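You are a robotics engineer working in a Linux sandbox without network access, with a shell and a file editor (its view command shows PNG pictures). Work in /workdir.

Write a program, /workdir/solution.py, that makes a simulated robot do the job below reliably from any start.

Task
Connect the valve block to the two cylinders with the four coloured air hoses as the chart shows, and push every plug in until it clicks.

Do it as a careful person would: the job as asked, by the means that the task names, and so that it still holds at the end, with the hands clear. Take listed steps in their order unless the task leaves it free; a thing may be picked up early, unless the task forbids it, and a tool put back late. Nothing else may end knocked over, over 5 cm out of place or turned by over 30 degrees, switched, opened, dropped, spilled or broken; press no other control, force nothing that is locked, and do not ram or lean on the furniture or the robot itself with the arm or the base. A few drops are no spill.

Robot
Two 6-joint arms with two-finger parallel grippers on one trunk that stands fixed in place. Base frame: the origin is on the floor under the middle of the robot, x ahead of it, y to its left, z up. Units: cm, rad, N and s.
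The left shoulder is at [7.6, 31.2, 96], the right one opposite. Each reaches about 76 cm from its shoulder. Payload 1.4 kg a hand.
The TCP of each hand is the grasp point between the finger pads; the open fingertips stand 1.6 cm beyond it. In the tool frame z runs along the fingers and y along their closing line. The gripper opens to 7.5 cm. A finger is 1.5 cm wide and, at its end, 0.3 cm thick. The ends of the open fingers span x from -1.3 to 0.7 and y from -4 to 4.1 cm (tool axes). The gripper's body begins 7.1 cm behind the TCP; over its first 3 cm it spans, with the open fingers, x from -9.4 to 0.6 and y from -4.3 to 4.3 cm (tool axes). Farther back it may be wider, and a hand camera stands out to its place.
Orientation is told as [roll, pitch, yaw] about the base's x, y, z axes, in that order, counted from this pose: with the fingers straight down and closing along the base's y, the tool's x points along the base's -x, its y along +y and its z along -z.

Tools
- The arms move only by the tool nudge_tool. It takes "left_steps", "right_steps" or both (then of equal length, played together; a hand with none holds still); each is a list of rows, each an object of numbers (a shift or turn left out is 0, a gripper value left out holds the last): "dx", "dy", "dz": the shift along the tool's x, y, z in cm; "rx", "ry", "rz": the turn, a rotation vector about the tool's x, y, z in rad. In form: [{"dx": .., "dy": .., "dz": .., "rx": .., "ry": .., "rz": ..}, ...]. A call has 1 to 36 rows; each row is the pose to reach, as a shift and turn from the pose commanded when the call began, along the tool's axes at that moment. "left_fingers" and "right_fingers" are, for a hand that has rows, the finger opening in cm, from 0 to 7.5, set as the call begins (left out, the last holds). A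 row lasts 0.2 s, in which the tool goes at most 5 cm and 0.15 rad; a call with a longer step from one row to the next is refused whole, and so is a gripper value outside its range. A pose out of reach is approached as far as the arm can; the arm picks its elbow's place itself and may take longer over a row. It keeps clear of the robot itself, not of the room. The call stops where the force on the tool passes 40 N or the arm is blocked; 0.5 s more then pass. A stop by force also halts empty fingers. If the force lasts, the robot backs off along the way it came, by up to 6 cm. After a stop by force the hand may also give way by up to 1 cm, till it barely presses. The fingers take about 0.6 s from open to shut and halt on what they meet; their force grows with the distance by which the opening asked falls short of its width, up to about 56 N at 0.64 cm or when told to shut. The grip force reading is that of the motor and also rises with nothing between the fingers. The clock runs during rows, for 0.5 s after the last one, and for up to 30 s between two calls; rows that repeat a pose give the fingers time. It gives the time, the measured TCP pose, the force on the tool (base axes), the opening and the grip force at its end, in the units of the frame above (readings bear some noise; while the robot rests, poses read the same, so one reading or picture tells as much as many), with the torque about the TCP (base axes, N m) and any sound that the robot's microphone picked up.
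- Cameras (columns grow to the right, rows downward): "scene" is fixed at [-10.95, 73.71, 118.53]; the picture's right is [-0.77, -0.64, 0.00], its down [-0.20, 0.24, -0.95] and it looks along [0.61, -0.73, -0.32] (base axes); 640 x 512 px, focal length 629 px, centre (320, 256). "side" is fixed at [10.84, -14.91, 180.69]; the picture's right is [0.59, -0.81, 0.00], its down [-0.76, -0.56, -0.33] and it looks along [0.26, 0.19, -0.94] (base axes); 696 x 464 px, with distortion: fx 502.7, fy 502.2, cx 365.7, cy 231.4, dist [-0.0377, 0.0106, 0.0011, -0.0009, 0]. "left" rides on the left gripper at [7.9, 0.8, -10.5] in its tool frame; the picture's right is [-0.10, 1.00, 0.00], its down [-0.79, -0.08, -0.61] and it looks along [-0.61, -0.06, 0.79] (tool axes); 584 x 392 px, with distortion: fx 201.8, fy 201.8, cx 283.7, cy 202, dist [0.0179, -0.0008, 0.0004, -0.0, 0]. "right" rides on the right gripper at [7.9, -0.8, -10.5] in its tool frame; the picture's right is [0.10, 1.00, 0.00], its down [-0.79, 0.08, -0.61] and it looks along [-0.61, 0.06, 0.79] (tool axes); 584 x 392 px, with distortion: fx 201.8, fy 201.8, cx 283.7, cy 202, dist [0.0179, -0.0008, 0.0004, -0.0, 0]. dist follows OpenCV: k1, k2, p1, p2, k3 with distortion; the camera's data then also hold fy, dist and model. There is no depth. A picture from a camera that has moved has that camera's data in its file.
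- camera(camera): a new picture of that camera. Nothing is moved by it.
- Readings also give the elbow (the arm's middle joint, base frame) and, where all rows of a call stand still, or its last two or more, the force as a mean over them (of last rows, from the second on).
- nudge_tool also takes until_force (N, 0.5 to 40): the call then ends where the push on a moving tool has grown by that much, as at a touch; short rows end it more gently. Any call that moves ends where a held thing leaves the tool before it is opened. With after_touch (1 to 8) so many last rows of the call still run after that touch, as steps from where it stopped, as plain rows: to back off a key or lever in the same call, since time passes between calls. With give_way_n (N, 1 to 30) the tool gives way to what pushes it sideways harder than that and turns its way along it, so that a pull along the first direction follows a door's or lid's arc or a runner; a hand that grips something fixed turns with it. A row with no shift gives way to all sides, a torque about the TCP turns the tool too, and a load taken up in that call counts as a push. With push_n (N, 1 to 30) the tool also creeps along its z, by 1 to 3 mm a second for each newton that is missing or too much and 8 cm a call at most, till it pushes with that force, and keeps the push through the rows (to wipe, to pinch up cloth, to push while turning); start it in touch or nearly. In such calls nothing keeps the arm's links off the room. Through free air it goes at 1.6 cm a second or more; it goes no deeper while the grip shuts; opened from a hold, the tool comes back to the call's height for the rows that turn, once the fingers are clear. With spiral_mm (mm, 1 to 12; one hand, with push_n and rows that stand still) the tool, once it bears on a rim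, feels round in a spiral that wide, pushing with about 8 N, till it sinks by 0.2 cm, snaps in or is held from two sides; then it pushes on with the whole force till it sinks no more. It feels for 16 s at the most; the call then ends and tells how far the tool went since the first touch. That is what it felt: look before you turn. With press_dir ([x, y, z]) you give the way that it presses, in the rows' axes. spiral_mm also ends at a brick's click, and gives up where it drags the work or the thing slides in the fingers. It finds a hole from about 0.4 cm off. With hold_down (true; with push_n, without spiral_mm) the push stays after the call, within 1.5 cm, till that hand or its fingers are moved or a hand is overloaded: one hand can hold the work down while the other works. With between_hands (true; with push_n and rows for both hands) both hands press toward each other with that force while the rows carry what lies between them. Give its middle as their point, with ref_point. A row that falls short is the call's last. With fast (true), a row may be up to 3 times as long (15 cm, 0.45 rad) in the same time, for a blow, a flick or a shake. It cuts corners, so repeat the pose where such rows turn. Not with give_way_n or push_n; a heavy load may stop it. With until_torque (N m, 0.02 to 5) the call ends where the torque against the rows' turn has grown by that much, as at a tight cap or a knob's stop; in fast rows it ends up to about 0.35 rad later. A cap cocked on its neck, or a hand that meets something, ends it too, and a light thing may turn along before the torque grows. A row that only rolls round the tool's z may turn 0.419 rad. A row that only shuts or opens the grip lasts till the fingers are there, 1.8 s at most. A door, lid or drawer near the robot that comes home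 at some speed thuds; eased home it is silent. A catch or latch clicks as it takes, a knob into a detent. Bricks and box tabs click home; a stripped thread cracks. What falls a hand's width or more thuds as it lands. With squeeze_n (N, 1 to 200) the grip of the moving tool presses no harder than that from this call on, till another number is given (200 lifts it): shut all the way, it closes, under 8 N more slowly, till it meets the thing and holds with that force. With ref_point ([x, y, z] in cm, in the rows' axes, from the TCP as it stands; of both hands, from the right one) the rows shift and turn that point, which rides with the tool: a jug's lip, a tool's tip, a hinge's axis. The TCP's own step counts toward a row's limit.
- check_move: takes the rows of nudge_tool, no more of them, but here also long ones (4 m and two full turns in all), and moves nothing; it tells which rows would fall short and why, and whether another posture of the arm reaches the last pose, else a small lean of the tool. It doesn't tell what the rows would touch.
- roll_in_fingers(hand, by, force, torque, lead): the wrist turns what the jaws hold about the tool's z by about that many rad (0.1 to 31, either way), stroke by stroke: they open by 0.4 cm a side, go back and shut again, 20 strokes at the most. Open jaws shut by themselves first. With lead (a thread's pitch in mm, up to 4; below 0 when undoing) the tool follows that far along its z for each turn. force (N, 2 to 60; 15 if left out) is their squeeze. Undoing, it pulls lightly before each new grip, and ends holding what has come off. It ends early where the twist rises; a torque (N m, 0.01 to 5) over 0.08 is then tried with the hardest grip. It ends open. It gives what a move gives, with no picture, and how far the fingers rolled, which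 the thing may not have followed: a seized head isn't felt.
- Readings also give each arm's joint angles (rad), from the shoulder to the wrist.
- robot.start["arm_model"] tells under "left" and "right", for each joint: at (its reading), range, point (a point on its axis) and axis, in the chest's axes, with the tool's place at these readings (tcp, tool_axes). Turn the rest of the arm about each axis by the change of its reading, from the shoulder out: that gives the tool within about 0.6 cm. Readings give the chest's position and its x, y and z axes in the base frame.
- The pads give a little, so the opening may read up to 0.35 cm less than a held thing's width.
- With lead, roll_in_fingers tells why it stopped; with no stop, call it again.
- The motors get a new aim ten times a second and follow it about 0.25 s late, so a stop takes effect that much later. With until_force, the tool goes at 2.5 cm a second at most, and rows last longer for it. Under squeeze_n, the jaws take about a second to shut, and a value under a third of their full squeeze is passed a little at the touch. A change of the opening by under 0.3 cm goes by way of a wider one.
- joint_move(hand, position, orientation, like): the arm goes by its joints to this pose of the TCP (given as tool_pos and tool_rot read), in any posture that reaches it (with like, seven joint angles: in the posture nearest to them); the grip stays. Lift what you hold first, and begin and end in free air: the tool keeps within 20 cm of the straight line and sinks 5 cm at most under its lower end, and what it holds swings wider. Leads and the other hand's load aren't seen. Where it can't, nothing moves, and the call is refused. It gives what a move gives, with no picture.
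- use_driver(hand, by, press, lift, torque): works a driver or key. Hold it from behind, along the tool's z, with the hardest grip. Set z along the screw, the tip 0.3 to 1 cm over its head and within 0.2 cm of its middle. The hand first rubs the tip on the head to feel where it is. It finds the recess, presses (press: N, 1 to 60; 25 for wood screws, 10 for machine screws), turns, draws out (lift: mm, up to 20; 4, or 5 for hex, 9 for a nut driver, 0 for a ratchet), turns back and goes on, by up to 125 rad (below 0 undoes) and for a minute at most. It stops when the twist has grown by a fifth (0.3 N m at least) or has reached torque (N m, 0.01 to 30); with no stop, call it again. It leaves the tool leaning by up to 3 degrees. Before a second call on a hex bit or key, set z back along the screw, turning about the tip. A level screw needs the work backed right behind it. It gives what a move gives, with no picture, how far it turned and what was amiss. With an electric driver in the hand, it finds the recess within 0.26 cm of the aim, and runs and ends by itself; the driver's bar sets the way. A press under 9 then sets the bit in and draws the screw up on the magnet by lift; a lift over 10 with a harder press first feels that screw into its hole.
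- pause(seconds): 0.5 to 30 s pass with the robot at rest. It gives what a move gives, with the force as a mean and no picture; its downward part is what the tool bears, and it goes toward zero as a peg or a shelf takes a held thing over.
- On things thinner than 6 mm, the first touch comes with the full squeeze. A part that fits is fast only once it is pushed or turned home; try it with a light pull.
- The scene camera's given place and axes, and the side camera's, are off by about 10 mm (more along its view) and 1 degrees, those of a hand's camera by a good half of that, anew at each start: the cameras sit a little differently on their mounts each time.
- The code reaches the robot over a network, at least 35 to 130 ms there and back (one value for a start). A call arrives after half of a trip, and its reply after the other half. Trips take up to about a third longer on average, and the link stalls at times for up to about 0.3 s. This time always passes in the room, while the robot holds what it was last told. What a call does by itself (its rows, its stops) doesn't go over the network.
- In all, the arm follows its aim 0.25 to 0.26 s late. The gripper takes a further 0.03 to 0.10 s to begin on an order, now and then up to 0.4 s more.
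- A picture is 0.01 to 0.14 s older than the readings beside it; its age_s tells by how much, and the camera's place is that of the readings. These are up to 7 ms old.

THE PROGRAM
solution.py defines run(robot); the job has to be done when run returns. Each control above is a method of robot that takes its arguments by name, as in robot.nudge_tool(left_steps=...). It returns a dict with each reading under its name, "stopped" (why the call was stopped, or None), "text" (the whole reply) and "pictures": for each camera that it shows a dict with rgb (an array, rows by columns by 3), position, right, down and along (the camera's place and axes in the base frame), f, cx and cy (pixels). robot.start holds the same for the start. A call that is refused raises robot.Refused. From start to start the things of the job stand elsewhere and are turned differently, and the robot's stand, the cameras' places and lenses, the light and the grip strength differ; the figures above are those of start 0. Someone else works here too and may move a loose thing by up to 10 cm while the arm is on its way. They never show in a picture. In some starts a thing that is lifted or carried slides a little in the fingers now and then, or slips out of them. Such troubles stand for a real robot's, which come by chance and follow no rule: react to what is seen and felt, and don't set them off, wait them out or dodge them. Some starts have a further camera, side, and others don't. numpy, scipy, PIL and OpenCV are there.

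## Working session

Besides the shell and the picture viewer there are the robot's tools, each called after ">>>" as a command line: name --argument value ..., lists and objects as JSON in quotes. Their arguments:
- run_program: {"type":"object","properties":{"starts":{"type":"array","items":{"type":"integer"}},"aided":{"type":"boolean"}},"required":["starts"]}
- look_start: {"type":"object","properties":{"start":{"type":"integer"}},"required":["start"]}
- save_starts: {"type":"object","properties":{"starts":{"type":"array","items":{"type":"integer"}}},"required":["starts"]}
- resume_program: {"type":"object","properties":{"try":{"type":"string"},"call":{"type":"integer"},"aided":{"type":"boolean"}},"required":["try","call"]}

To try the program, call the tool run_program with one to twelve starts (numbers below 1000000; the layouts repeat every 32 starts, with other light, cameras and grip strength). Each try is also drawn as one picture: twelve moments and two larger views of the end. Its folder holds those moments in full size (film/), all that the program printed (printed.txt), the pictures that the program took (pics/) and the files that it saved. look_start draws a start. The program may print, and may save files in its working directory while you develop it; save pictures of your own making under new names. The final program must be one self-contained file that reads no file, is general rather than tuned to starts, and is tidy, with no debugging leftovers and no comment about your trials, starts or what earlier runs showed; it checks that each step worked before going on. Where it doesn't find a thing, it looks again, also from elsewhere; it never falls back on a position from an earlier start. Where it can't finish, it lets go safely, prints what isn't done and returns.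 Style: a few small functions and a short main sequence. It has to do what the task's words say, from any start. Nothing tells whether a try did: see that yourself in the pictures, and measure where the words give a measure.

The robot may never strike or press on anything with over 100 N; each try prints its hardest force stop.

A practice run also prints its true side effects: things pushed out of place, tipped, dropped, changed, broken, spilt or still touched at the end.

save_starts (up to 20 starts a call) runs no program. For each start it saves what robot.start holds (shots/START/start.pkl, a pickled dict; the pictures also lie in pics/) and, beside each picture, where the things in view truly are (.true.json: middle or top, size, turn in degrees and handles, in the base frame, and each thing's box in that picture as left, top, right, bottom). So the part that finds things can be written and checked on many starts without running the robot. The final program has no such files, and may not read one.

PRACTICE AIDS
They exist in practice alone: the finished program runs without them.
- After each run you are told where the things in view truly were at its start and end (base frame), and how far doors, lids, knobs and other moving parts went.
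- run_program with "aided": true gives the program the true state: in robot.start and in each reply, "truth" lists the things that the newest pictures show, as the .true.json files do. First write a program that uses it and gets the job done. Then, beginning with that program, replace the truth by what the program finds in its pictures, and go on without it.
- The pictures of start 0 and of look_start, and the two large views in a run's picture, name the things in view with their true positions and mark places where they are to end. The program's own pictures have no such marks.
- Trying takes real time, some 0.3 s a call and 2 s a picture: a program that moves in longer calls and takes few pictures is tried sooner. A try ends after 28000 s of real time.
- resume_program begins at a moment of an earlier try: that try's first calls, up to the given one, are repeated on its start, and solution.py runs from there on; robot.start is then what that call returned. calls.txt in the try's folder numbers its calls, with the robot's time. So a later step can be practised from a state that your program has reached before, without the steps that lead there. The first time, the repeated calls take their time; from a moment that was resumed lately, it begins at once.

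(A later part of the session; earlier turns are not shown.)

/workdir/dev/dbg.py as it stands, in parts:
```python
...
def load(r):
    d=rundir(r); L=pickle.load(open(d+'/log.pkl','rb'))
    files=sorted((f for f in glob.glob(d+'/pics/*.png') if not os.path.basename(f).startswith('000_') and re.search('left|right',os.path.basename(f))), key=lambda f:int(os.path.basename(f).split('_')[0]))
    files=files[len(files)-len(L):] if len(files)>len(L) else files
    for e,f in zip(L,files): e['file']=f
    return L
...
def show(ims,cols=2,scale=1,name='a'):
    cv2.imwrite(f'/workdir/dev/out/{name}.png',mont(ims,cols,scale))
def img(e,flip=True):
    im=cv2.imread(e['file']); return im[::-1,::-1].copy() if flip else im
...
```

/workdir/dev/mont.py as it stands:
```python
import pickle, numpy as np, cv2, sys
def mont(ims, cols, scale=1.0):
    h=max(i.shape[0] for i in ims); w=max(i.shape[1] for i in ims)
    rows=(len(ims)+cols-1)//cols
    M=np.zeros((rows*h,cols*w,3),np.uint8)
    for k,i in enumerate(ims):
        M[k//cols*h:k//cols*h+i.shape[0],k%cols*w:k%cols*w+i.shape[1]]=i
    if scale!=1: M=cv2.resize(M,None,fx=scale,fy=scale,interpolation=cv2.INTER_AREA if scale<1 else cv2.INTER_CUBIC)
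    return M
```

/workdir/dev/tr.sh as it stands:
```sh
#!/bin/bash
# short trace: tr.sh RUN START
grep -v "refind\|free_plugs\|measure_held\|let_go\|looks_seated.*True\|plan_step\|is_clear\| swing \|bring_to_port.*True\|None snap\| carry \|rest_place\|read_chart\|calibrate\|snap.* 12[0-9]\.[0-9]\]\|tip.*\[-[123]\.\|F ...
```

```bash
cd /workdir; head -c 29000 dev/src/4_job.py
```

```text
# ---------------------------------------------------------------- planning

Plan = namedtuple('Plan', 'arm plug grip port')
OPENING = 3.1


class Unfinished(Exception):
    pass


class Job:
    """The arms, which ports each hose belongs in, which are done and where the hoses were last seen."""

    def __init__(self, robot):
        readings = dict(robot.start)
        self.arms = [Arm(robot, name, readings) for name in ('left', 'right')]
        self.arms[0].other, self.arms[1].other = self.arms[::-1]
        self.wiring, self.seated, self.seen, self.failed = {}, [], {}, []

    def open_ports(self, colour):
        return [port for port in self.wiring[colour] if port not in self.seated]

    def heights(self, points):
        """How high the block, the chart and the seated plugs stand at each point."""
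        boxes = [(-0.3, 6.5, 0, 21.4, 8.4), (0.3, 6.5, 0, 19.5, 13), (16, 45, 0, 26, 8), (20, 45, 0, 26, 29)]
        boxes += [box for port in self.seated for box in ((-3.1, 0, PORTS[port], 1.0, 5.4), (-6, 0, PORTS[port], 0.3, 4.6))]
        x, y = points[:, 0], points[:, 1]
        return np.max([top * ((x > x0) & (x < x1) & (abs(y - middle) < half)) for x0, x1, middle, half, top in boxes], axis=0)

    def fits(self, arm, T, opening=OPENING):
        """Whether the arm reaches this pose and its hand can come down to it without touching anything."""
        points = apply(T, hand_hull(opening))
        return (points[:, 2] > self.heights(points) - 0.2).all() and arm.reaches(T)

    def can_take(self, arm, plug, grip):
        """Whether the hand fits there, and has not just failed there."""
        T = above(plug, PLUG_Z) @ grip
        return not any(np.linalg.norm(gap(T, tried) * [1, 1, 1, 4, 4, 4]) < 1.2 for tried in self.failed) and self.fits(arm, T)


def hand_hull(opening):
    z = np.linspace(1.2, -6.5, 14)
    front, thick = np.interp(-z, (-1.2, 3.5, 5.5), (-0.5, -4.8, -9.2)), np.interp(-z, (-1.2, 2, 5), (0.3, 0.7, 2.1))
    fingers = [np.c_[0.7 + a * (front - 0.7), s * (opening / 2 + b * thick), z] for s in (-1, 1) for a in np.linspace(0, 1, 5) for b in (0, 0.5, 1)]
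    body = [(x, y, -7) for x in (-9.4, -5, 0.8) for y in (-4.5, -2, 0, 2, 4.5)]
    camera = [(x, y, z) for x, z in ((6.2, -9.2), (9.6, -9.2), (10.5, -12.5)) for y in (-3, -1, 1, 3)]
    return np.concatenate(fingers + [body, camera])


def grip_for(lean, turn=0.0, back=0.1):
    """The hand's pose in a plug's frame."""
    return frame(turn=(0, 0, turn)) @ hand_pose((-back - 0.6 * lean, 0, 0.7), 0, lean)


def port_pose(port, depth=1.6, offset=(0, 0)):
    """A plug's pose on a port's axis with its tip that deep."""
    return frame((depth - PLUG_TIP, PORTS[port] + offset[0], PORT_Z + offset[1]))


def levelled(T):
    return posed(T[:3, 3], heading(T), np.arcsin(T[2, 0]))


def pairings(job, colour, plugs):
    """Each free plug with each port that it may go to, so that the two legs of the hose do not cross."""
    ports = job.open_ports(colour)
    if len(plugs) < 2 or len(ports) < 2:
        return [(plug, port) for port in sorted(ports) for plug in plugs]
    ahead = plugs[0][:3, 0] + plugs[1][:3, 0]
    left_first = sorted(plugs[:2], key=lambda plug: ahead[1] * plug[0, 3] - ahead[0] * plug[1, 3])
    return sorted(zip(left_first, sorted(ports, key=PORTS.get, reverse=True)), key=lambda pair: pair[1])


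def nearest_first(job, place):
    return sorted(job.arms, key=lambda arm: -arm.side * (place[1] + arm.x[1]))


def reaches_port(arm, port, grip):
    return arm.reaches(port_pose(port) @ grip) and arm.reaches(port_pose(port, -4) @ grip)


def is_clear(pic, colour, plug):
    return clutter(pic, pic.others[colour], plug, 0) < 0.06


def plan_insertion(job, colour, pairs):
    """A grip with which one arm takes a plug from the table straight into its port."""
    for plug, port in pairs:
        for arm in nearest_first(job, (0, PORTS[port])):
            for grip in [grip_for(lean, 0, back) for back in (0.1, 0.4) for lean in (0.65, 0.75, 0.58)]:
                if job.can_take(arm, plug, grip) and reaches_port(arm, port, grip):
                    return Plan(arm, plug, grip, port)


def plan_move(job, plugs):
    """Any grip on a plug's body, to lay it in a better place."""
    for lean, turn in ((0.3, 0), (0.6, 0), (0.3, np.pi), (0, 0), (0, np.pi), (0.75, 0), (0.6, np.pi)):
        for plug in plugs:
            for arm in nearest_first(job, plug[:2, 3]):
                if job.can_take(arm, plug, grip_for(lean, turn)):
                    return Plan(arm, plug, grip_for(lean, turn), None)


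def plan_tug(job, colour, pic, plugs):
    """A grip on a free stretch of the hose itself, as near behind a plug as may be."""
    options = []
    for point in hose_points(pic, colour):
        plug = min(plugs, key=lambda plug: distance(plug @ frame((-4.5, 0, 0)), point)) if plugs else point @ frame((6, 0, 0.4))
        cost = distance(plug @ frame((-4.5, 0, 0)), point) + abs(gap(plug, point)[1]) + abs(gap(point, plug)[1]) if plugs else abs(point[0, 3] + 14)
        seated_leg = any(abs(point[1, 3] - PORTS[port]) < 3 and point[0, 3] > -14 for port in job.wiring[colour] if port in job.seated)
        if distance(plug, point) > 3.4 and on_table(point[:2, 3]):
            options.append((cost + 60 * clutter(pic, pic.others[None], point, 0.9) + 5 * seated_leg, point, plug))
    for _, point, plug in sorted(options, key=lambda option: option[0]):
        for lean in (0.3, 0.6, 0):
            for turn in (0, np.pi):
                grip = inv(above(plug, PLUG_Z)) @ point @ hand_pose((0, 0, 0.9), turn, lean)
                for arm in nearest_first(job, point[:2, 3]):
                    if job.can_take(arm, plug, grip):
                        return Plan(arm, above(plug, PLUG_Z), grip, None)


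def plan_step(job, colour, pic, plugs):
    """What to do next with a hose: plugs that lie clear of the other hoses are gripped first."""
    clear = [plug for plug in plugs if is_clear(pic, colour, plug)]
    pairs = pairings(job, colour, plugs)
    return (plan_insertion(job, colour, [pair for pair in pairs if is_clear(pic, colour, pair[0])]) or plan_move(job, clear)
            or plan_tug(job, colour, pic, plugs) or plan_insertion(job, colour, pairs) or plan_move(job, plugs))


def rest_place(job, colour, arm, grip, pic=None):
    """Where to lay a plug so that a hand can take it from there into its port."""
    ports, (valve, cylinder) = job.open_ports(colour), (PORTS[port] for port in job.wiring[colour])
    takers = [a for a in job.arms if reaches_port(a, ports[0], grip_for(0.75))]
    if len(ports) == 1:
        target = -8, valve + cylinder - PORTS[ports[0]] + 5.5 * np.sign(2 * PORTS[ports[0]] - valve - cylinder)
    else:
        target = (-4, 31 * arm.side) if arm in takers and arm.pose()[1, 3] * arm.side > 12 else (-8, (valve + cylinder) / 2)
    places = [posed((target[0] + dx, target[1] + dy, PLUG_Z + 0.2), yaw)
              for dx in (0, -3, 4, 8) for dy in np.arange(-12, 12.1, 1.5) for yaw in (0, -0.5, 0.5, -1.1, 1.1, -1.7, 1.7)]

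    def cost(place):
        crowded = max(clutter(pic, pic.others[colour], place @ frame((0, side, 0)), 0) for side in (-1, 1)) if pic else 0
        return np.hypot(*(place[:2, 3] - target)) + 8 * abs(heading(place)) + 80 * crowded
    places = [place for place in sorted(places, key=cost) if (place @ grip)[0, 3] > -19 and not job.heights(apply(place, ring(4, 2, 6))).any()]
    for picky in (True, False):
        for place in places:
            if job.fits(arm, place @ grip) and not (picky and not any(job.fits(a, place @ grip_for(0.65)) for a in takers)):
                return place
    return posed((*(arm.pose() @ inv(grip))[:2, 3], PLUG_Z + 0.2), heading(arm.pose() @ inv(grip)))


# ---------------------------------------------------------------- finding the plugs

def on_table(place):
    return -26 < place[0] < 34 and abs(place[1]) < 70 and not (0.5 < place[0] < 6 and abs(place[1]) < 20)


def free_plugs(job, pic, colour):
    """The plugs of this colour that lie on the table in the picture, the surest first."""
    found, elsewhere = [], [port_pose(port) for port in job.wiring[colour] if port in job.seated]
    elsewhere += [arm.pose() @ arm.held for arm in job.arms if arm.held is not None]
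    for spot in thick_spots(pic, colour):
        sight = unit(spot - pic.pose[:3, 3])
        if on_table(spot) and all(np.linalg.norm(np.cross(plug[:3, 3] - spot, sight)) > 1.6 for plug in elsewhere):
            error, plug = fit_spot(pic, colour, spot)
            if error < 0.4 and all(distance(plug, other) > 1.6 for _, other in found):
                found.append((error, plug))
    return [levelled(plug) for _, plug in sorted(found, key=lambda f: f[0])][:len(job.open_ports(colour))]


def view(job, place, height, arms=None):
    """Brings a camera over a place and takes a picture, if either arm can."""
    for back, lean in ((3, 0.15), (8, 0.4), (15, 0.65)):
        for arm in arms or sorted(nearest_first(job, place), key=lambda arm: arm.parked):
            yaw = arm.bearing(place) / 2
            T = posed((*place[:2], 0), yaw) @ hand_pose((-back, 0, height), 0, lean)
            if job.fits(arm, T, 7.5):
                arm.travel(T, fingers=7.5)
                return arm.look()


def locate(job, colour):
    """A close picture of a hose and its free plugs. It begins where they were last seen, then searches the table."""
    last = job.seen.get(colour, np.zeros(2))
    places = sorted(((x, y) for x in (-18, -6, 10) for y in (-38, -20, 0, 20, 38)), key=lambda place: np.hypot(*(last - place)))
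    points = []
    for place in [None] + places:
        if place:
            pic = view(job, place, 19)
            note_hoses(job, pic, [colour])
            points = max(points, [T for T in hose_points(pic, colour) if on_table(T[:2, 3])] if pic else [], key=len)
        if colour in job.seen:
            pic = view(job, job.seen.pop(colour), 13)
            plugs = free_plugs(job, pic, colour) if pic else []
            if plugs:
                job.seen[colour] = plugs[0][:2, 3]
                return pic, plugs
    return view(job, np.median([T[:2, 3] for T in points], axis=0), 16) if points else None, []


def note_hoses(job, pic, colours):
    for colour in colours if pic else ():
        plugs = free_plugs(job, pic, colour)
        if plugs:
            job.seen[colour] = np.mean([plug[:2, 3] for plug in plugs], axis=0)


def refind(pic, colour, plug, turning):
    """The plug's pose from a close picture, or None where it no longer lies there."""
    error, T = fit_outline(pic, colour, inv(pic.pose) @ plug, np.r_[1, 1, 0.4, turning * np.array([0.1, 0.1, 0.3])])
    if error < 0.45:
        return levelled(pic.pose @ T)


# ---------------------------------------------------------------- handling

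def close_in(job, colour, plan):
    """Lowers the open hand towards the plug, keeping it in view; gives its pose unless it is gone."""
    arm, plug, grip, _ = plan
    for rise, turning in ((8, 1), (4, 1), (1.5, 0)):
        (arm.travel if rise == 8 else arm.go)(frame((0, 0, rise)) @ plug @ frame((-rise / 4, 0, 0)) @ grip, fingers=OPENING)
        plug = refind(arm.look(), colour, plug, turning)
        if plug is None or not job.fits(arm, frame((0, 0, 0.2)) @ above(plug, PLUG_Z) @ grip):
            return None
        if rise == 4 and abs(plug[2, 0]) < 0.08:
            plug = posed(plug[:3, 3], heading(plug))
    return plug


def take(job, colour, plan):
    """Grips the plug or its hose as planned; tells whether it is held."""
    arm, plug, grip, port = plan
    on_body = np.linalg.norm(grip[:2, 3]) < 1.5
    if on_body:
        plug = close_in(job, colour, plan)
    else:
        arm.travel(above(plug @ grip, 6), fingers=OPENING)
    if plug is not None and arm.go(plug @ grip, step=0.6):
        width = arm.grip(0)
        arm.held = inv(arm.pose()) @ plug
        if (1.5 < width < 2.2 if on_body else 0.15 < width < 0.8) and (port is None or measure_held(arm, colour, True)):
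            return True
    job.failed.append(above(plan.plug, PLUG_Z) @ grip)
    let_go(arm)
    return False


def measure_held(arm, colour, fresh=False):
    """Updates the held plug's pose in the hand from a new picture; gives that picture unless the plug is gone."""
    pic, eye = arm.look(), arm.eye()
    if arm.get('grip_width') < 1.4:
        return None
    if fresh:
        ahead = unit(arm.held[:3, 0] * [1, 0, 1])
        arm.held[:3, :3], arm.held[1, 3] = np.c_[ahead, (0, 1, 0), np.cross(ahead, (0, 1, 0))], 0
    fixed, start = np.array([0.7, 0.15, 0.5, 0.1, 0.008, 0.008]), inv(eye) @ arm.held
    score, T = fit_edges(pic, start, fixed)
    if fresh or score < 0.33 or np.linalg.norm(pic.pixels(T[:3, 3]) - pic.pixels(start[:3, 3])) > 2:
        _, start = fit_outline(pic, colour, start, np.array([0.7, 0.15, 0.5, 0.1, 0.002 if fresh else 0.15, 0.002]))
        score, T = max([(score, T)] + [fit_edges(pic, start @ frame(turn=(roll, 0, 0)), fixed) for roll in (0, np.pi / 6)], key=lambda fit: fit[0])
    arm.held, arm.score = eye @ T, score
    return pic if score > 0.27 else None


def let_go(arm):
    arm.grip(OPENING)
    arm.held, T = None, arm.pose()
    arm.go(frame((-0.5, 0, 4)) @ T, above(frame((-3, 0, 4)) @ T))


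def aloft(arm, x, y, z, lean):
    """A pose of the hand above a place, turned or drawn in as far as the arm's reach demands."""
    options = [hand_pose((x, y + pull * np.sign(30 * arm.side - y), z), arm.bearing((x, y)) * turn, lean)
               for pull in (0, 3, 6, 9, 12) for turn in (0, 0.3, 0.6, 1)]
    return next((T for T in options if arm.reaches(T)), options[-1])


def carry(arm, there):
    """Brings the hand to a pose, low over the table where the block allows it."""
    here = arm.pose()
    height = 11 if max(here[0, 3], there[0, 3]) < 0 else 20
    arm.go(above(here, 7), above(here, height), above(there, height), there, step=2.5)


def swing(arm, there, landing):
    """Lifts the whole hose over the others by its plug, and lowers it at y = `landing` on the way to a pose."""
    x, y = arm.pose()[:2, 3]
    arm.go(above(arm.pose(), 8), aloft(arm, min(x, 10), y, 30, 1.2), aloft(arm, min(x, 6), y, 51, 1.75), aloft(arm, -5, y, 51, 1.75))
    arm.go(aloft(arm, -5, landing, 51, 1.75), step=2.5)
    arm.go(*[aloft(arm, -5, landing, 51, 1.75)] * 4, aloft(arm, -5, landing, 40, 1.75), step=1.5)
    arm.go(aloft(arm, -5, landing, 32, 1.4), aloft(arm, -7, (landing + there[1, 3]) / 2, 20, 1.0), there, step=2.5)


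def lay_down(job, colour, arm, grip):
    """Lays the held plug on a free spot of the table."""
    place = rest_place(job, colour, arm, grip)
    if len(job.open_ports(colour)) == 2 and np.linalg.norm(grip[:2, 3]) < 8 and distance(arm.pose(), place) > 16:
        swing(arm, above(place @ grip, 11), place[1, 3])
    else:
        carry(arm, above(place @ grip, 11))
    place = rest_place(job, colour, arm, grip, arm.look())
    arm.go(above(place @ grip, 6), step=2.5)
    arm.go(place @ grip, step=1)
    job.seen[colour] = place[:2, 3]
    let_go(arm)


def bring_to_port(job, colour, arm, port):
    """Brings the held plug in front of its port; tells whether the other leg lies on the side of its own port."""
    there = port_pose(port, -4.5, (0, 1)) @ inv(arm.held)
    span = sum(PORTS[other] - PORTS[port] for other in job.open_ports(colour))
    if not span:
        carry(arm, there)
        return True
    landing = PORTS[port] + span / 6
    swing(arm, above(there, 12), landing)
    others = free_plugs(job, arm.look(), colour)
    job.seen[colour] = others[0][:2, 3] if others else np.array([-7, landing + 6 * np.sign(span)])
    arm.go(there, step=2)
    return (job.seen[colour][1] - PORTS[port]) * np.sign(span) > -2


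def push(arm, *strokes):
    """Moves the held plug through poses, pressing with a force at each that the soft joints would otherwise not give."""
    path, offset = [arm.aim], arm.to_read(strokes[0][0] @ inv(arm.held)) @ arm.held @ inv(strokes[0][0])
    for k, (goal, force) in enumerate(strokes):
        last, T = path[-1], arm.strained(offset @ goal @ inv(arm.held), np.array(force, float))
        n = int(np.ceil(max(np.linalg.norm(gap(last, T)[:3]) / (3 if k else 0.35), 0.5)))
        path += [last @ shift(gap(last, T) * i / n) for i in range(1, n + 1)]
    arm.follow(path[1:])


def tip_in_port(arm, colour, port):
    """The held plug's tip relative to the port's mouth, from a new picture; None if the plug is lost."""
    pic = measure_held(arm, colour)
    if pic:
        return apply(pic.tool @ arm.held, (PLUG_TIP, 0, 0)) - (0, PORTS[port], PORT_Z)


def line_up(arm, colour, port, offset):
    """Creeps up to the port's mouth in steps that all lead forward, so that the joints' friction stays the same."""
    for depth in (-2.8, -2.0, -1.3, -0.8, -0.45):
        arm.go(port_pose(port, depth, offset) @ inv(arm.held), step=0.6)
        if depth in (-2.8, -1.3) and tip_in_port(arm, colour, port) is None:
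            return False
    return True


def press_home(arm, colour, port, tip):
    """Pushes ever harder, for as long as the plug is in the hole and has not clicked."""
    for top in (22, 26, 29):
        push(arm, *[(port_pose(port, 1.2, tip[1:]), (f, 0, 0)) for f in (4, 10, 15, top - 3, top, top, top, 10, 1)])
        if arm.clicked:
            return True
        tip = tip_in_port(arm, colour, port)
        if tip is None or tip[0] < 0.45:
            break
    return False


def plug_in(colour, arm, port):
    """Feels for the hole, then pushes the plug home; tells whether it clicked.

    A tip that meets the rim slides downwards as the wrist gives way, so it is aimed above the hole.
    """
    arm.clicked = False
    for dy, dz in ((0, 0.3), (0, 0.5), (0.2, 0.3), (-0.2, 0.3), (0, 0.8), (0, 0), (0.35, 0.5), (-0.35, 0.5)):
        if not line_up(arm, colour, port, (dy, dz)):
            return False
        stir = [(port_pose(port, 0.4, (dy, 0)), (4, 1.5 * np.sin(a), 1.5 * np.cos(a))) for a in np.arange(10) * 2 * np.pi / 5]
        push(arm, (port_pose(port, 1.0, (dy, dz)), (0, 0, 0)), *stir, *[(port_pose(port, 0.8, (dy, 0)), (f, 0, 0)) for f in (5, 5, 1)])
        tip = tip_in_port(arm, colour, port)
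        if tip is None:
            return False
        if (tip[0] > 0.45 or np.linalg.norm(tip[1:]) < 0.3) and press_home(arm, colour, port, tip):
            return True
        push(arm, (port_pose(port, -3.6, tip[1:]), (0, 0, 0)))
    return False


def connect(job, colour):
    """Works on one hose until both its plugs are seated."""
    job.failed = []
    for _ in range(9):
        if not job.open_ports(colour):
            return
        pic, plugs = locate(job, colour)
        plan = pic and plan_step(job, colour, pic, plugs)
        if not plan:
            return
        if not take(job, colour, plan):
            continue
        if plan.port and bring_to_port(job, colour, plan.arm, plan.port) and plug_in(colour, plan.arm, plan.port):
            job.seated.append(plan.port)
            let_go(plan.arm)
        else:
            lay_down(job, colour, plan.arm, plan.grip)


def read_chart(job, arm):
    for x, y, z in ((3, 0, 24), (0, 8, 26), (5, -6, 22), (-4, 0, 28), (6, 12, 24)):
        arm.travel(aloft(arm, x, y * arm.side, z, 1.1), fingers=7.5)
        wiring = read_wiring(arm.look())
        if wiring:
            return wiring
    raise Unfinished('the chart could not be read')


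def looks_seated(pic, colour, port):
    error, T = fit_outline(pic, colour, inv(pic.pose) @ port_pose(port), np.array([0.5, 0.01, 0.01, 0.3, 0.002, 0.002]))
    return error < 0.5 and distance(pic.pose @ T, port_pose(port)) < 0.8


def inspect(job):
    """Takes the ports whose plugs are no longer seen in them off the list of seated ones."""
    doubtful = [(colour, port) for colour, ports in job.wiring.items() for port in ports if port in job.seated]
    for y in (10, -10, 0, 18, -18):
        if any(abs(PORTS[port] - y) < 12 for _, port in doubtful):
            pic = view(job, (0, y), 18)
            doubtful = [(colour, port) for colour, port in doubtful if not (pic and looks_seated(pic, colour, port))]
    for _, port in doubtful:
        job.seated.remove(port)


def survey(job):
    for arm in job.arms:
        calibrate(arm)
        job.wiring = job.wiring or read_chart(job, arm)
        note_hoses(job, view(job, (0, 32 * arm.side), 20, [arm]), [colour for colour in COLOURS if colour not in job.seen])


def withdraw(job):
    for arm in job.arms:
        if arm.held is not None:
            let_go(arm)
        arm.park()


def run(robot):
    job = Job(robot)
    try:
        survey(job)
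        for _ in range(3):
            for colour in sorted(COLOURS, key=lambda colour: -np.ptp([PORTS[port] for port in job.wiring[colour]])):
                connect(job, colour)
            inspect(job)
            if len(job.seated) == len(PORTS):
                break
    except (Unfinished, robot.Refused) as reason:
        print('Stopped:', reason)
    withdraw(job)
    missing = [port for port in PORTS if port not in job.seated]
    print('Not connected: port ' + ', '.join(missing) if missing else 'All eight plugs clicked home.')
```

```bash
cd /workdir; cat dev/src/9_trace.py; ls runs | tail -12; nproc; free -g; ls runs/021_start16 runs/021_start16/film
```

```text
# ---- development tracing ----
import pickle, sys, time
np.set_printoptions(precision=2, suppress=True, linewidth=200)
LOG = []
TRACE = open('trace.txt', 'w')
STACK = []
NOW = {}
def say(*a):
    print(f"{NOW.get('n',0):3d} {NOW.get('time',0):5.0f}", *a, file=TRACE, flush=True)
def brief(v):
    if isinstance(v, np.ndarray) and v.shape == (4, 4):
        return f"<{v[0,3]:.1f} {v[1,3]:.1f} {v[2,3]:.2f} y{np.degrees(heading(v)):.0f} p{np.degrees(np.arcsin(v[2,0])):.0f}>"
    if isinstance(v, Plan): return f"Plan({v.arm.name} {brief(v.plug)} lean {np.arcsin(abs(v.grip[0,2])):.2f} turn {v.grip[1,1]<0} at {v.grip[0,3]:.1f},{v.grip[1,3]:.1f} {v.port})"
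    if isinstance(v, (list, tuple)): return '[' + ' '.join(brief(x) for x in v[:4]) + ']'
    if isinstance(v, Arm): return v.name
    if isinstance(v, Picture): return f'pic{v.k}/{v.marks}'
    if isinstance(v, Job): return ''
    if isinstance(v, (float, np.floating)): return f'{v:.2f}'
    return str(v)
def traced(name, extra=None):
    f = globals()[name]
    def g(*a, **k):
        STACK.append(name)
        try: r = f(*a, **k)
        finally: STACK.pop()
        say(' ' * len(STACK) + name, *[brief(x) for x in a], '->', brief(r), extra(a, r) if extra else '')
        return r
    globals()[name] = g
def true_plugs(colour):
    return ' TRUE ' + ' '.join(f"({t['centre'][0]},{t['centre'][1]},{t['centre'][2]} t{t.get('tilt')})" for t in NOW.get('truth', []) if t['name'] == colour + ' plug') if 'truth' in NOW else ''
for n_ in ('locate', 'plan_step', 'take', 'carry', 'swing', 'bring_to_port', 'is_clear', 'lay_down', 'plug_in', 'connect', 'let_go', 'rest_place', 'read_chart', 'looks_seated', 'refind', 'free_plugs', 'inspect'):
    if n_ in globals(): traced(n_)
traced('calibrate', lambda a, r: f'{a[0].x[:4]} {np.degrees(a[0].x[6:11])} {a[0].x[14:17]}')
traced('measure_held', lambda a, r: f"held {(hand_pose((0,0,0),0,0.65) @ a[0].held)[:3,3]} pitch {np.degrees(np.arcsin((hand_pose((0,0,0),0,0.65) @ a[0].held)[2,0])):.1f} score {getattr(a[0],'score',0):.2f} w {a[0].get('grip_width')}")
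traced('tip_in_port', lambda a, r: true_plugs(a[1]))
_push = push
def push(arm, *strokes):
    before = apply(arm.pose() @ arm.held, (PLUG_TIP, 0, 0)) - apply(strokes[0][0], (PLUG_TIP, 0, 0)) * [0, 1, 0] - (0, 0, PORT_Z)
    _push(arm, *strokes); say('  push from', before, 'F', max(f[0] for _, f in strokes), '->', arm.clicked, arm.get('force'))
_go = Arm.go
def go_(self, *goals, **k):
    r = _go(self, *goals, **k)
    if STACK[-1:] == ['swing'] and SNAP and 30 < goals[-1][2, 3] < 45:
        self.robot.camera(camera='scene'); T = self.pose()
        say('   snap', np.round(T[:3, 3] + (self.x[0], self.x[1], 74), 1), f'yaw {np.degrees(np.arctan2(T[1,2],T[0,2])):.0f}', true_plugs(NOW['colour']))
    return r
Arm.go = go_
SNAP = True
_take = take
def take(job, colour, plan):
    NOW['colour'] = colour; return _take(job, colour, plan)
_look = Arm.look
def look_(self, **k):
    pic = _look(self, **k); pic.k = len(LOG)
    LOG.append(dict(raw=NOW['raw'], pose=pic.pose, tool=pic.tool, marks=pic.marks, arm=self.name, n=NOW['n'], stack=list(STACK), held=None if self.held is None else self.held.copy(), truth=NOW.get('truth'), width=float(self.get('grip_width')), x=self.x.copy()))
    return pic
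Arm.look = look_
class Spy:
    def __init__(s, r): s.r = r; s.start = r.start; s.Refused = r.Refused
    def __getattr__(s, name):
        f = getattr(s.r, name)
        def g(**a):
            r = f(**a); NOW['n'] = NOW.get('n', 0) + 1
            if 'time' in r: NOW['time'] = r['time']
            if 'truth' in r: NOW['truth'] = r['truth']
            if name == 'camera':
                raw = dict(r['pictures'][a['camera']]); NOW['raw'] = raw
            if r.get('stopped') or r.get('heard'): say('   !!', STACK[-1:], r.get('stopped'), r.get('heard'))
            return r
        return g
_run = run
def run(robot):
    t = time.time()
    try: _run(Spy(robot))
    finally:
        for e in LOG: e['raw']['rgb'] = cv2.imencode('.png', e['raw']['rgb'])[1] if False else None
        pickle.dump(LOG, open('log.pkl', 'wb')); print('real', round(time.time() - t), 'cpu', round(time.process_time()))
014_start10
015_start10
016_start10
017_start10
018_start10
019_start10
020_start1
020_start10
021_start16
021_start22
021_start23
021_start3
2
               total        used        free      shared  buff/cache   available
Mem:               3           0           3           0           0           3
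Swap:              0           0           0
runs/021_start16:
calls.txt
film
film.png
log.pkl
pics
printed.txt
solution.py
trace.txt

runs/021_start16/film:
00_0s.png
01_36s.png
02_73s.png
03_100s.png
04_150s.png
05_215s.png
06_293s.png
07_393s.png
08_544s.png
09_640s.png
10_751s.png
11_863s.png
```

```bash
cd /workdir; dev/tr.sh 21 16 | grep -v "push from\|tip \|snap" | head -90
```

```text
 39    53  locate  yellow -> [pic17/13 [<5.0 24.2 0.82 y16 p1> <3.3 30.3 0.88 y15 p1>]] 
 48    62  take  yellow Plan(L <3.3 30.3 0.88 y15 p1> lean 0.65 at -0.5,0.0 2) -> True 
 65    93  plug_in yellow L 2 -> True 
 70   103  locate  yellow -> [pic26/17 [<-8.0 -10.8 0.80 y-40 p2>]] 
 79   112  take  yellow Plan(R <-8.0 -10.8 0.80 y-40 p2> lean 0.65 at -0.5,0.0 D) -> True 
 90   131  plug_in yellow R D -> True 
 94   136  locate  blue -> [pic34/5 [<9.0 -30.1 0.62 y32 p0> <6.2 -25.1 0.62 y31 p0>]] 
103   145  take  blue Plan(R <9.0 -30.1 0.62 y32 p0> lean 0.65 at -0.5,0.0 3) -> True 
120   177  plug_in blue R 3 -> True 
124   182  locate  blue -> [pic43/12 [<-6.8 9.4 0.63 y35 p0>]] 
134   196  take  blue Plan(L <-6.8 9.4 0.63 y35 p0> lean 0.65 at -0.5,0.0 A) -> True 
145   215  plug_in blue L A -> True 
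150   223  locate  red -> [pic51/2 [<10.1 -39.1 0.55 y-28 p-0> <8.3 -42.8 0.71 y-19 p-1>]] 
159   231  take  red Plan(R <8.3 -42.8 0.71 y-19 p-1> lean 0.65 at -0.5,0.0 1) -> True 
186   278  plug_in red R 1 -> True 
191   289  locate  red -> [pic63/11 [<-3.4 12.9 0.70 y8 p1>]] 
200   298  take  red Plan(L <-3.4 12.9 0.70 y8 p1> lean 0.65 at -0.5,0.0 B) -> True 
211   316  plug_in red L B -> True 
215   323  locate  green -> [pic71/4 [<-4.0 44.4 0.77 y-12 p1> <-5.3 38.3 0.76 y-11 p0>]] 
223   331  take  green Plan(L <-5.3 38.3 0.76 y-11 p0> lean 0.75 at -0.5,0.0 C) -> False 
225   334  locate  green -> [pic75/2 [<-4.0 44.6 0.73 y-12 p1> <-5.3 38.4 0.85 y-10 p0>]] 
233   341  take  green Plan(L <-5.3 38.4 0.85 y-10 p0> lean 0.30 at -0.3,0.0 None) -> True 
239   351  lay_down  green L <-0.3 0.0 0.70 y180 p-17> -> None 
241   352  locate  green -> [pic80/6 [<-4.3 31.0 0.82 y-2 p1> <-4.6 43.0 0.69 y18 p1>]] 
250   361  take  green Plan(L <-4.3 31.0 0.82 y-2 p1> lean 0.75 at -0.5,0.0 C) -> True 
277   408  plug_in green L C -> True 
281   413  locate  green -> [pic92/10 [<-5.7 -2.6 0.85 y27 p1>]] 
285   425  take  green Plan(R <-5.7 -2.6 0.90 y27 p1> lean 0.28 at -4.0,-0.1 None) -> True 
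291   435  lay_down  green R <-4.0 -0.1 0.58 y177 p-16> -> None 
293   437  locate  green -> [pic94/10 [<-3.5 -4.3 0.72 y17 p-1>]] 
296   444  take  green Plan(R <-3.5 -4.3 0.90 y17 p-1> lean 0.61 at -4.0,-0.1 None) -> True 
302   453  lay_down  green R <-4.0 -0.1 0.45 y-179 p-35> -> None 
304   455  locate  green -> [pic96/10 [<-3.9 -4.4 0.79 y18 p0>]] 
307   461  take  green Plan(R <-3.9 -4.4 0.90 y18 p0> lean 0.30 at -4.8,-0.0 None) -> True 
313   470  lay_down  green R <-4.8 -0.0 0.52 y180 p-17> -> None 
315   472  locate  green -> [pic98/9 [<-3.6 -3.5 0.64 y18 p0>]] 
318   478  take  green Plan(R <-3.6 -3.5 0.90 y18 p0> lean 0.60 at -4.1,-0.0 None) -> True 
324   487  lay_down  green R <-4.1 -0.0 0.50 y-180 p-34> -> None 
326   489  locate  green -> [pic100/9 [<-3.2 -3.9 0.79 y15 p1>]] 
329   496  take  green Plan(R <-3.2 -3.9 0.90 y15 p1> lean 0.59 at -4.4,-0.1 None) -> True 
335   505  lay_down  green R <-4.4 -0.1 0.54 y-177 p-34> -> None 
337   507  locate  green -> [pic102/9 [<-3.7 -3.9 0.64 y18 p-1>]] 
340   513  take  green Plan(R <-3.7 -3.9 0.90 y18 p-1> lean 0.31 at -5.0,-0.0 None) -> True 
346   522  lay_down  green R <-5.0 -0.0 0.44 y180 p-18> -> None 
349   529 inspect  -> None 
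351   531  locate  green -> [pic105/10 [<-3.3 -3.9 0.79 y19 p0>]] 
355   544  take  green Plan(R <-3.3 -3.9 0.90 y19 p0> lean 0.59 at -4.3,-0.0 None) -> True 
361   553  lay_down  green R <-4.3 -0.0 0.53 y179 p-34> -> None 
363   555  locate  green -> [pic107/8 [<-3.9 -4.0 0.71 y18 p0>]] 
366   561  take  green Plan(R <-3.9 -4.0 0.90 y18 p0> lean 0.30 at -4.6,-0.0 None) -> True 
372   570  lay_down  green R <-4.6 -0.0 0.51 y180 p-17> -> None 
374   572  locate  green -> [pic109/9 [<-3.5 -3.9 0.79 y17 p0>]] 
377   578  take  green Plan(R <-3.5 -3.9 0.90 y17 p0> lean 0.60 at -4.1,0.0 None) -> True 
383   588  lay_down  green R <-4.1 0.0 0.50 y-179 p-34> -> None 
385   590  locate  green -> [pic111/9 [<-3.6 -4.0 0.74 y17 p-0>]] 
388   596  take  green Plan(R <-3.6 -4.0 0.90 y17 p-0> lean 0.30 at -5.1,0.0 None) -> True 
394   605  lay_down  green R <-5.1 0.0 0.50 y-179 p-17> -> None 
396   607  locate  green -> [pic113/8 [<-3.5 -3.8 0.80 y17 p0>]] 
399   613  take  green Plan(R <-3.5 -3.8 0.90 y17 p0> lean 0.59 at -4.2,-0.1 None) -> True 
405   622  lay_down  green R <-4.2 -0.1 0.53 y-179 p-34> -> None 
407   624  locate  green -> [pic115/9 [<-4.3 -3.7 0.71 y21 p-1>]] 
410   631  take  green Plan(R <-4.3 -3.7 0.90 y21 p-1> lean 0.32 at -4.4,-0.0 None) -> True 
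416   640  lay_down  green R <-4.4 -0.0 0.43 y-177 p-18> -> None 
418   642  locate  green -> [pic117/9 [<-4.1 -3.7 0.78 y19 p0>]] 
421   648  take  green Plan(R <-4.1 -3.7 0.90 y19 p0> lean 0.30 at -4.6,0.0 None) -> True 
427   657  lay_down  green R <-4.6 0.0 0.52 y179 p-17> -> None 
429   659  locate  green -> [pic119/10 [<-3.8 -4.1 0.68 y18 p-1>]] 
432   665  take  green Plan(R <-3.8 -4.1 0.90 y18 p-1> lean 0.32 at -4.6,0.0 None) -> True 
438   674  lay_down  green R <-4.6 0.0 0.39 y180 p-19> -> None 
440   676  locate  green -> [pic121/9 [<-3.4 -3.9 0.70 y17 p0>]] 
443   683  take  green Plan(R <-3.4 -3.9 0.90 y17 p0> lean 0.60 at -4.2,-0.0 None) -> True 
449   692  lay_down  green R <-4.2 -0.0 0.51 y-179 p-34> -> None 
452   698 inspect  -> None 
454   701  locate  green -> [pic124/10 [<-3.7 -4.0 0.81 y20 p1>]] 
458   714  take  green Plan(R <-3.7 -4.0 0.90 y20 p1> lean 0.59 at -4.1,-0.1 None) -> True 
464   722  lay_down  green R <-4.1 -0.1 0.55 y178 p-34> -> None 
466   724  locate  green -> [pic126/10 [<-3.9 -4.0 0.69 y20 p-1>]] 
469   731  take  green Plan(R <-3.9 -4.0 0.90 y20 p-1> lean 0.32 at -4.5,0.0 None) -> True 
475   740  lay_down  green R <-4.5 0.0 0.42 y178 p-18> -> None 
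477   742  locate  green -> [pic128/9 [<-3.2 -4.2 0.70 y14 p-1>]] 
480   748  take  green Plan(R <-3.2 -4.2 0.90 y14 p-1> lean 0.62 at -4.4,-0.1 None) -> True 
484   754    !! ['lay_down'] stopped in row 5 (R hand): the force on the tool passed its limit at 40 N (the readings are from after the stop); the com
486   758  lay_down  green R <-4.4 -0.1 0.42 y-176 p-35> -> None 
488   760  locate  green -> [pic130/9 [<-3.6 -3.9 0.76 y16 p0>]] 
491   766  take  green Plan(R <-3.6 -3.9 0.90 y16 p0> lean 0.29 at -4.9,-0.1 None) -> True 
497   774  lay_down  green R <-4.9 -0.1 0.54 y-178 p-17> -> None 
499   776  locate  green -> [pic132/9 [<-3.4 -3.8 0.80 y16 p0>]] 
502   783  take  green Plan(R <-3.4 -3.8 0.90 y16 p0> lean 0.59 at -4.3,-0.1 None) -> True 
508   792  lay_down  green R <-4.3 -0.1 0.53 y-178 p-34> -> None 
510   794  locate  green -> [pic134/10 [<-4.5 -3.6 0.78 y21 p0>]] 
```

```bash
cd /workdir/dev; cat > q.py <<'E'
from dbg import *
L=load((21,16))
show([img(L[k]) for k in (63,74,92,94,96,139)],2,1.2)
E
python3 q.py
```

```text
(no output)
```

View /workdir/dev/out/a.png

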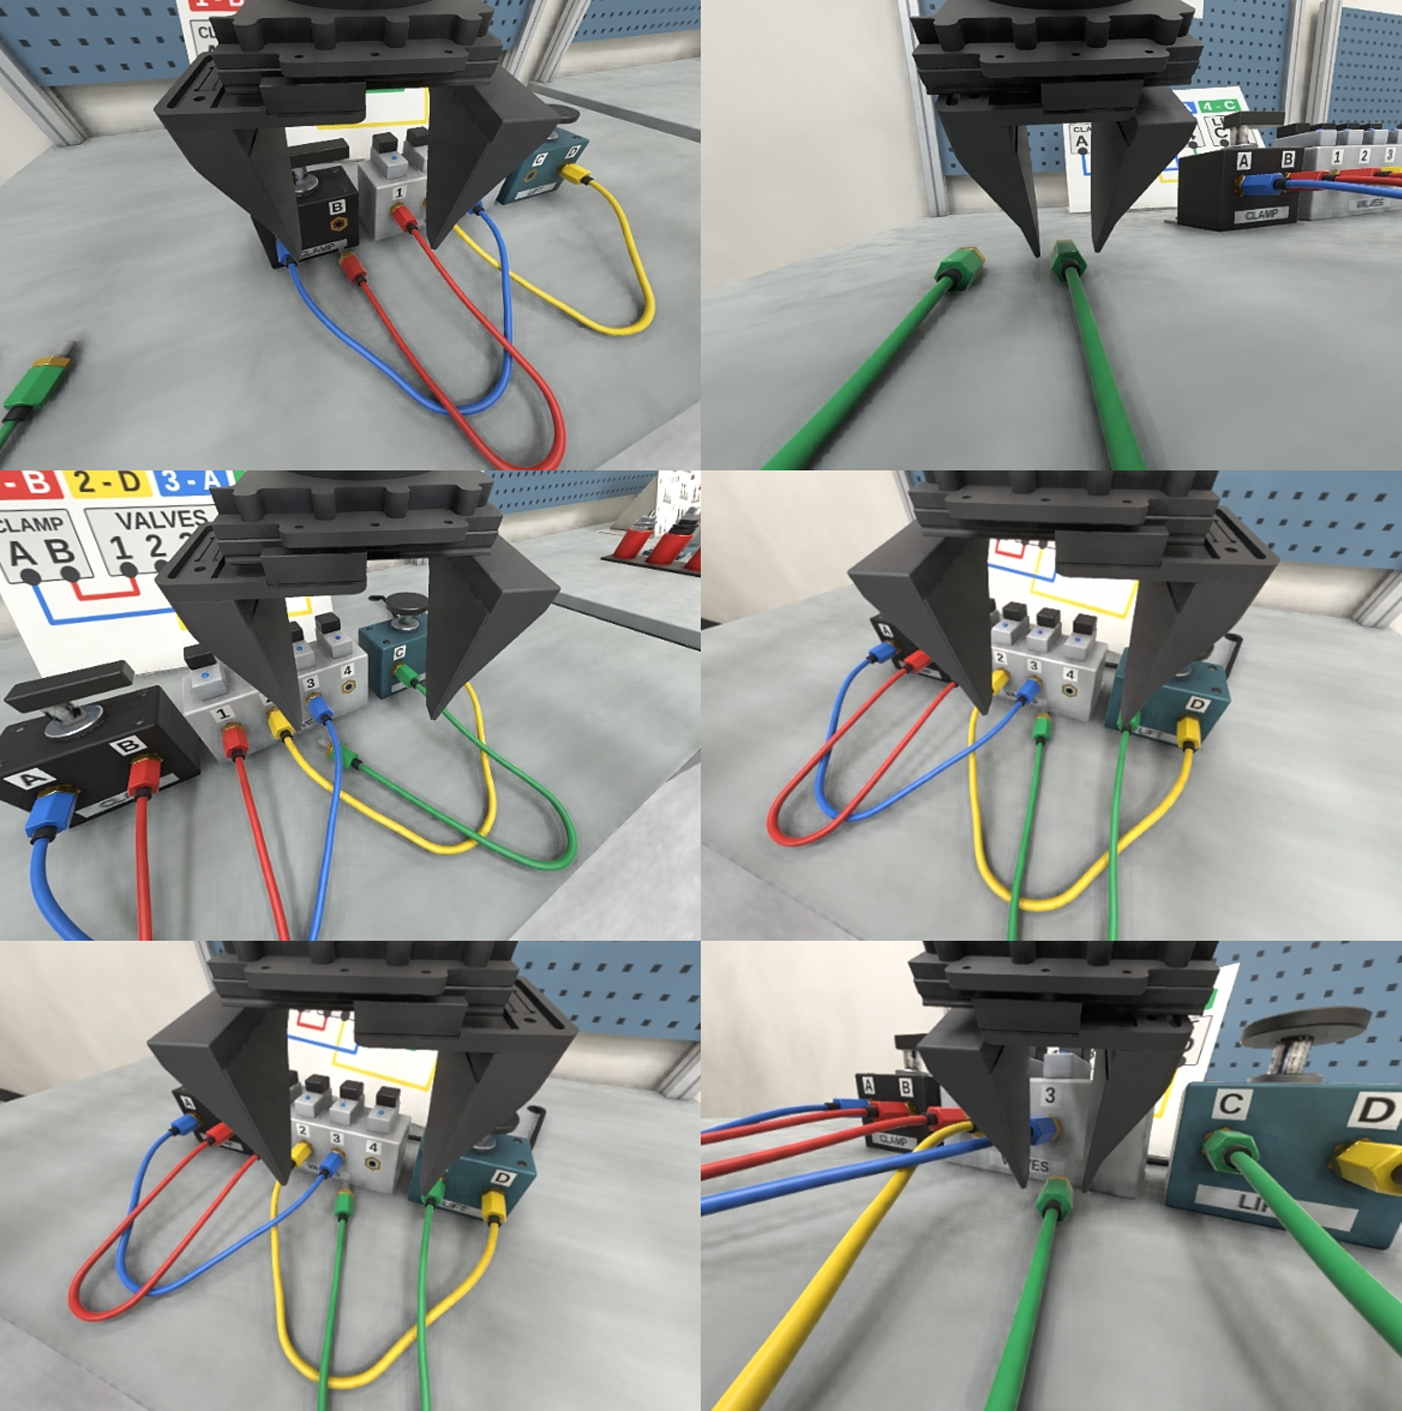

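```bash
cd /workdir; dev/tr.sh 21 3 | grep -v "push from\|tip \|snap" | head -52 | cut -c1-125
```

```text
 39    57  locate  yellow -> [pic17/7 [<7.3 23.7 0.72 y-24 p-0> <10.2 29.2 0.63 y-24 p0>]] 
 48    67  take  yellow Plan(L <10.2 29.2 0.63 y-24 p0> lean 0.65 at -0.5,0.0 2) -> True 
 65   100  plug_in yellow L 2 -> True 
 70   110  locate  yellow -> [pic26/17 [<-7.7 -10.3 0.78 y-39 p2>]] 
 79   118  take  yellow Plan(R <-7.7 -10.3 0.78 y-39 p2> lean 0.65 at -0.5,0.0 D) -> True 
 90   138  plug_in yellow R D -> True 
 94   143  locate  blue -> [pic34/6 [<6.8 -23.0 0.49 y25 p-0> <9.1 -28.7 0.86 y27 p0>]] 
 97   150  take  blue Plan(R <6.8 -23.0 0.90 y25 p-0> lean 0.60 at -5.8,0.0 None) -> True 
103   162  lay_down  blue R <-5.8 0.0 0.48 y179 p-35> -> None 
143   220  locate  blue -> [pic54/13 []] 
146   226  take  blue Plan(R <-8.5 -31.4 0.90 y0 p0> lean 0.30 at -6.0,0.0 None) -> True 
152   236  lay_down  blue R <-6.0 0.0 0.50 y180 p-17> -> None 
190   292  locate  blue -> [pic73/14 []] 
193   298  take  blue Plan(R <-8.4 -26.1 0.90 y-12 p0> lean 0.30 at -6.0,0.0 None) -> True 
199   308  lay_down  blue R <-6.0 0.0 0.50 y-180 p-17> -> None 
201   309  locate  blue -> [pic75/10 [<5.5 -36.3 0.55 y1 p-2>]] 
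204   316  take  blue Plan(R <5.5 -36.3 0.90 y1 p-2> lean 0.34 at -5.9,-0.1 None) -> True 
210   325  lay_down  blue R <-5.9 -0.1 0.25 y-175 p-20> -> None 
250   385  locate  blue -> [pic95/12 []] 
253   392  take  blue Plan(R <-8.2 -32.6 0.90 y12 p0> lean 0.30 at -6.0,0.0 None) -> True 
259   401  lay_down  blue R <-6.0 0.0 0.50 y180 p-17> -> None 
261   403  locate  blue -> [pic97/10 [<0.0 -31.6 0.77 y-6 p1> <0.1 -27.9 0.62 y-11 p1>]] 
270   411  take  blue Plan(R <0.1 -27.9 0.62 y-11 p1> lean 0.65 at -0.5,0.0 A) -> True 
287   446  plug_in blue R A -> True 
291   451  locate  blue -> [pic106/15 [<-8.7 6.1 0.84 y-44 p2>]] 
300   460  take  blue Plan(R <-8.7 6.1 0.84 y-44 p2> lean 0.65 at -0.5,0.0 3) -> True 
311   479  plug_in blue R 3 -> True 
315   485  locate  red -> [pic114/0 [<22.4 -30.1 0.78 y-23 p2> <20.2 -36.0 0.60 y-23 p-1>]] 
324   494  take  red Plan(R <20.2 -36.0 0.60 y-23 p-1> lean 0.65 at -0.5,0.0 1) -> True 
341   527  plug_in red R 1 -> True 
345   533  locate  red -> [pic123/9 [<-5.3 16.0 0.62 y17 p-0>]] 
355   547  take  red Plan(L <-5.3 16.0 0.62 y17 p-0> lean 0.65 at -0.5,0.0 B) -> True 
378   583  plug_in red L B -> True 
382   589  locate  green -> [pic135/1 [<14.1 35.3 0.69 y-10 p-1> <14.8 41.6 0.71 y-11 p-1>]] 
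391   597  take  green Plan(L <14.8 41.6 0.71 y-11 p-1> lean 0.65 at -0.5,0.0 4) -> True 
408   632  plug_in green L 4 -> True 
413   642  locate  green -> [pic144/10 [<-4.5 -14.8 0.73 y-20 p1>]] 
416   649  take  green Plan(R <-4.5 -14.8 0.90 y-20 p1> lean 0.28 at -3.4,0.1 None) -> True 
422   658  lay_down  green R <-3.4 0.1 0.57 y-178 p-16> -> None 
424   660  locate  green -> [pic146/9 [<-3.8 -15.2 0.56 y-22 p0>]] 
427   667  take  green Plan(R <-3.8 -15.2 0.90 y-22 p0> lean 0.59 at -3.9,-0.1 None) -> True 
433   676  lay_down  green R <-3.9 -0.1 0.52 y-176 p-34> -> None 
435   678  locate  green -> [pic148/8 [<-3.4 -15.1 0.63 y-21 p1>]] 
438   686  take  green Plan(R <-3.4 -15.1 0.90 y-21 p1> lean 0.59 at -4.4,-0.0 None) -> True 
444   695  lay_down  green R <-4.4 -0.0 0.55 y-177 p-34> -> None 
446   697  locate  green -> [pic150/8 [<-3.6 -15.5 0.68 y-21 p1>]] 
449   704  take  green Plan(R <-3.6 -15.5 0.90 y-21 p1> lean 0.58 at -3.8,-0.0 None) -> True 
455   713  lay_down  green R <-3.8 -0.0 0.57 y-177 p-33> -> None 
457   715  locate  green -> [pic152/9 [<-3.9 -15.1 0.70 y-22 p1>]] 
460   722  take  green Plan(R <-3.9 -15.1 0.90 y-22 p1> lean 0.29 at -4.4,-0.0 None) -> True 
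466   731  lay_down  green R <-4.4 -0.0 0.54 y-176 p-17> -> None 
468   733  locate  green -> [pic154/9 [<-3.5 -15.1 0.72 y-19 p0>]] 
```

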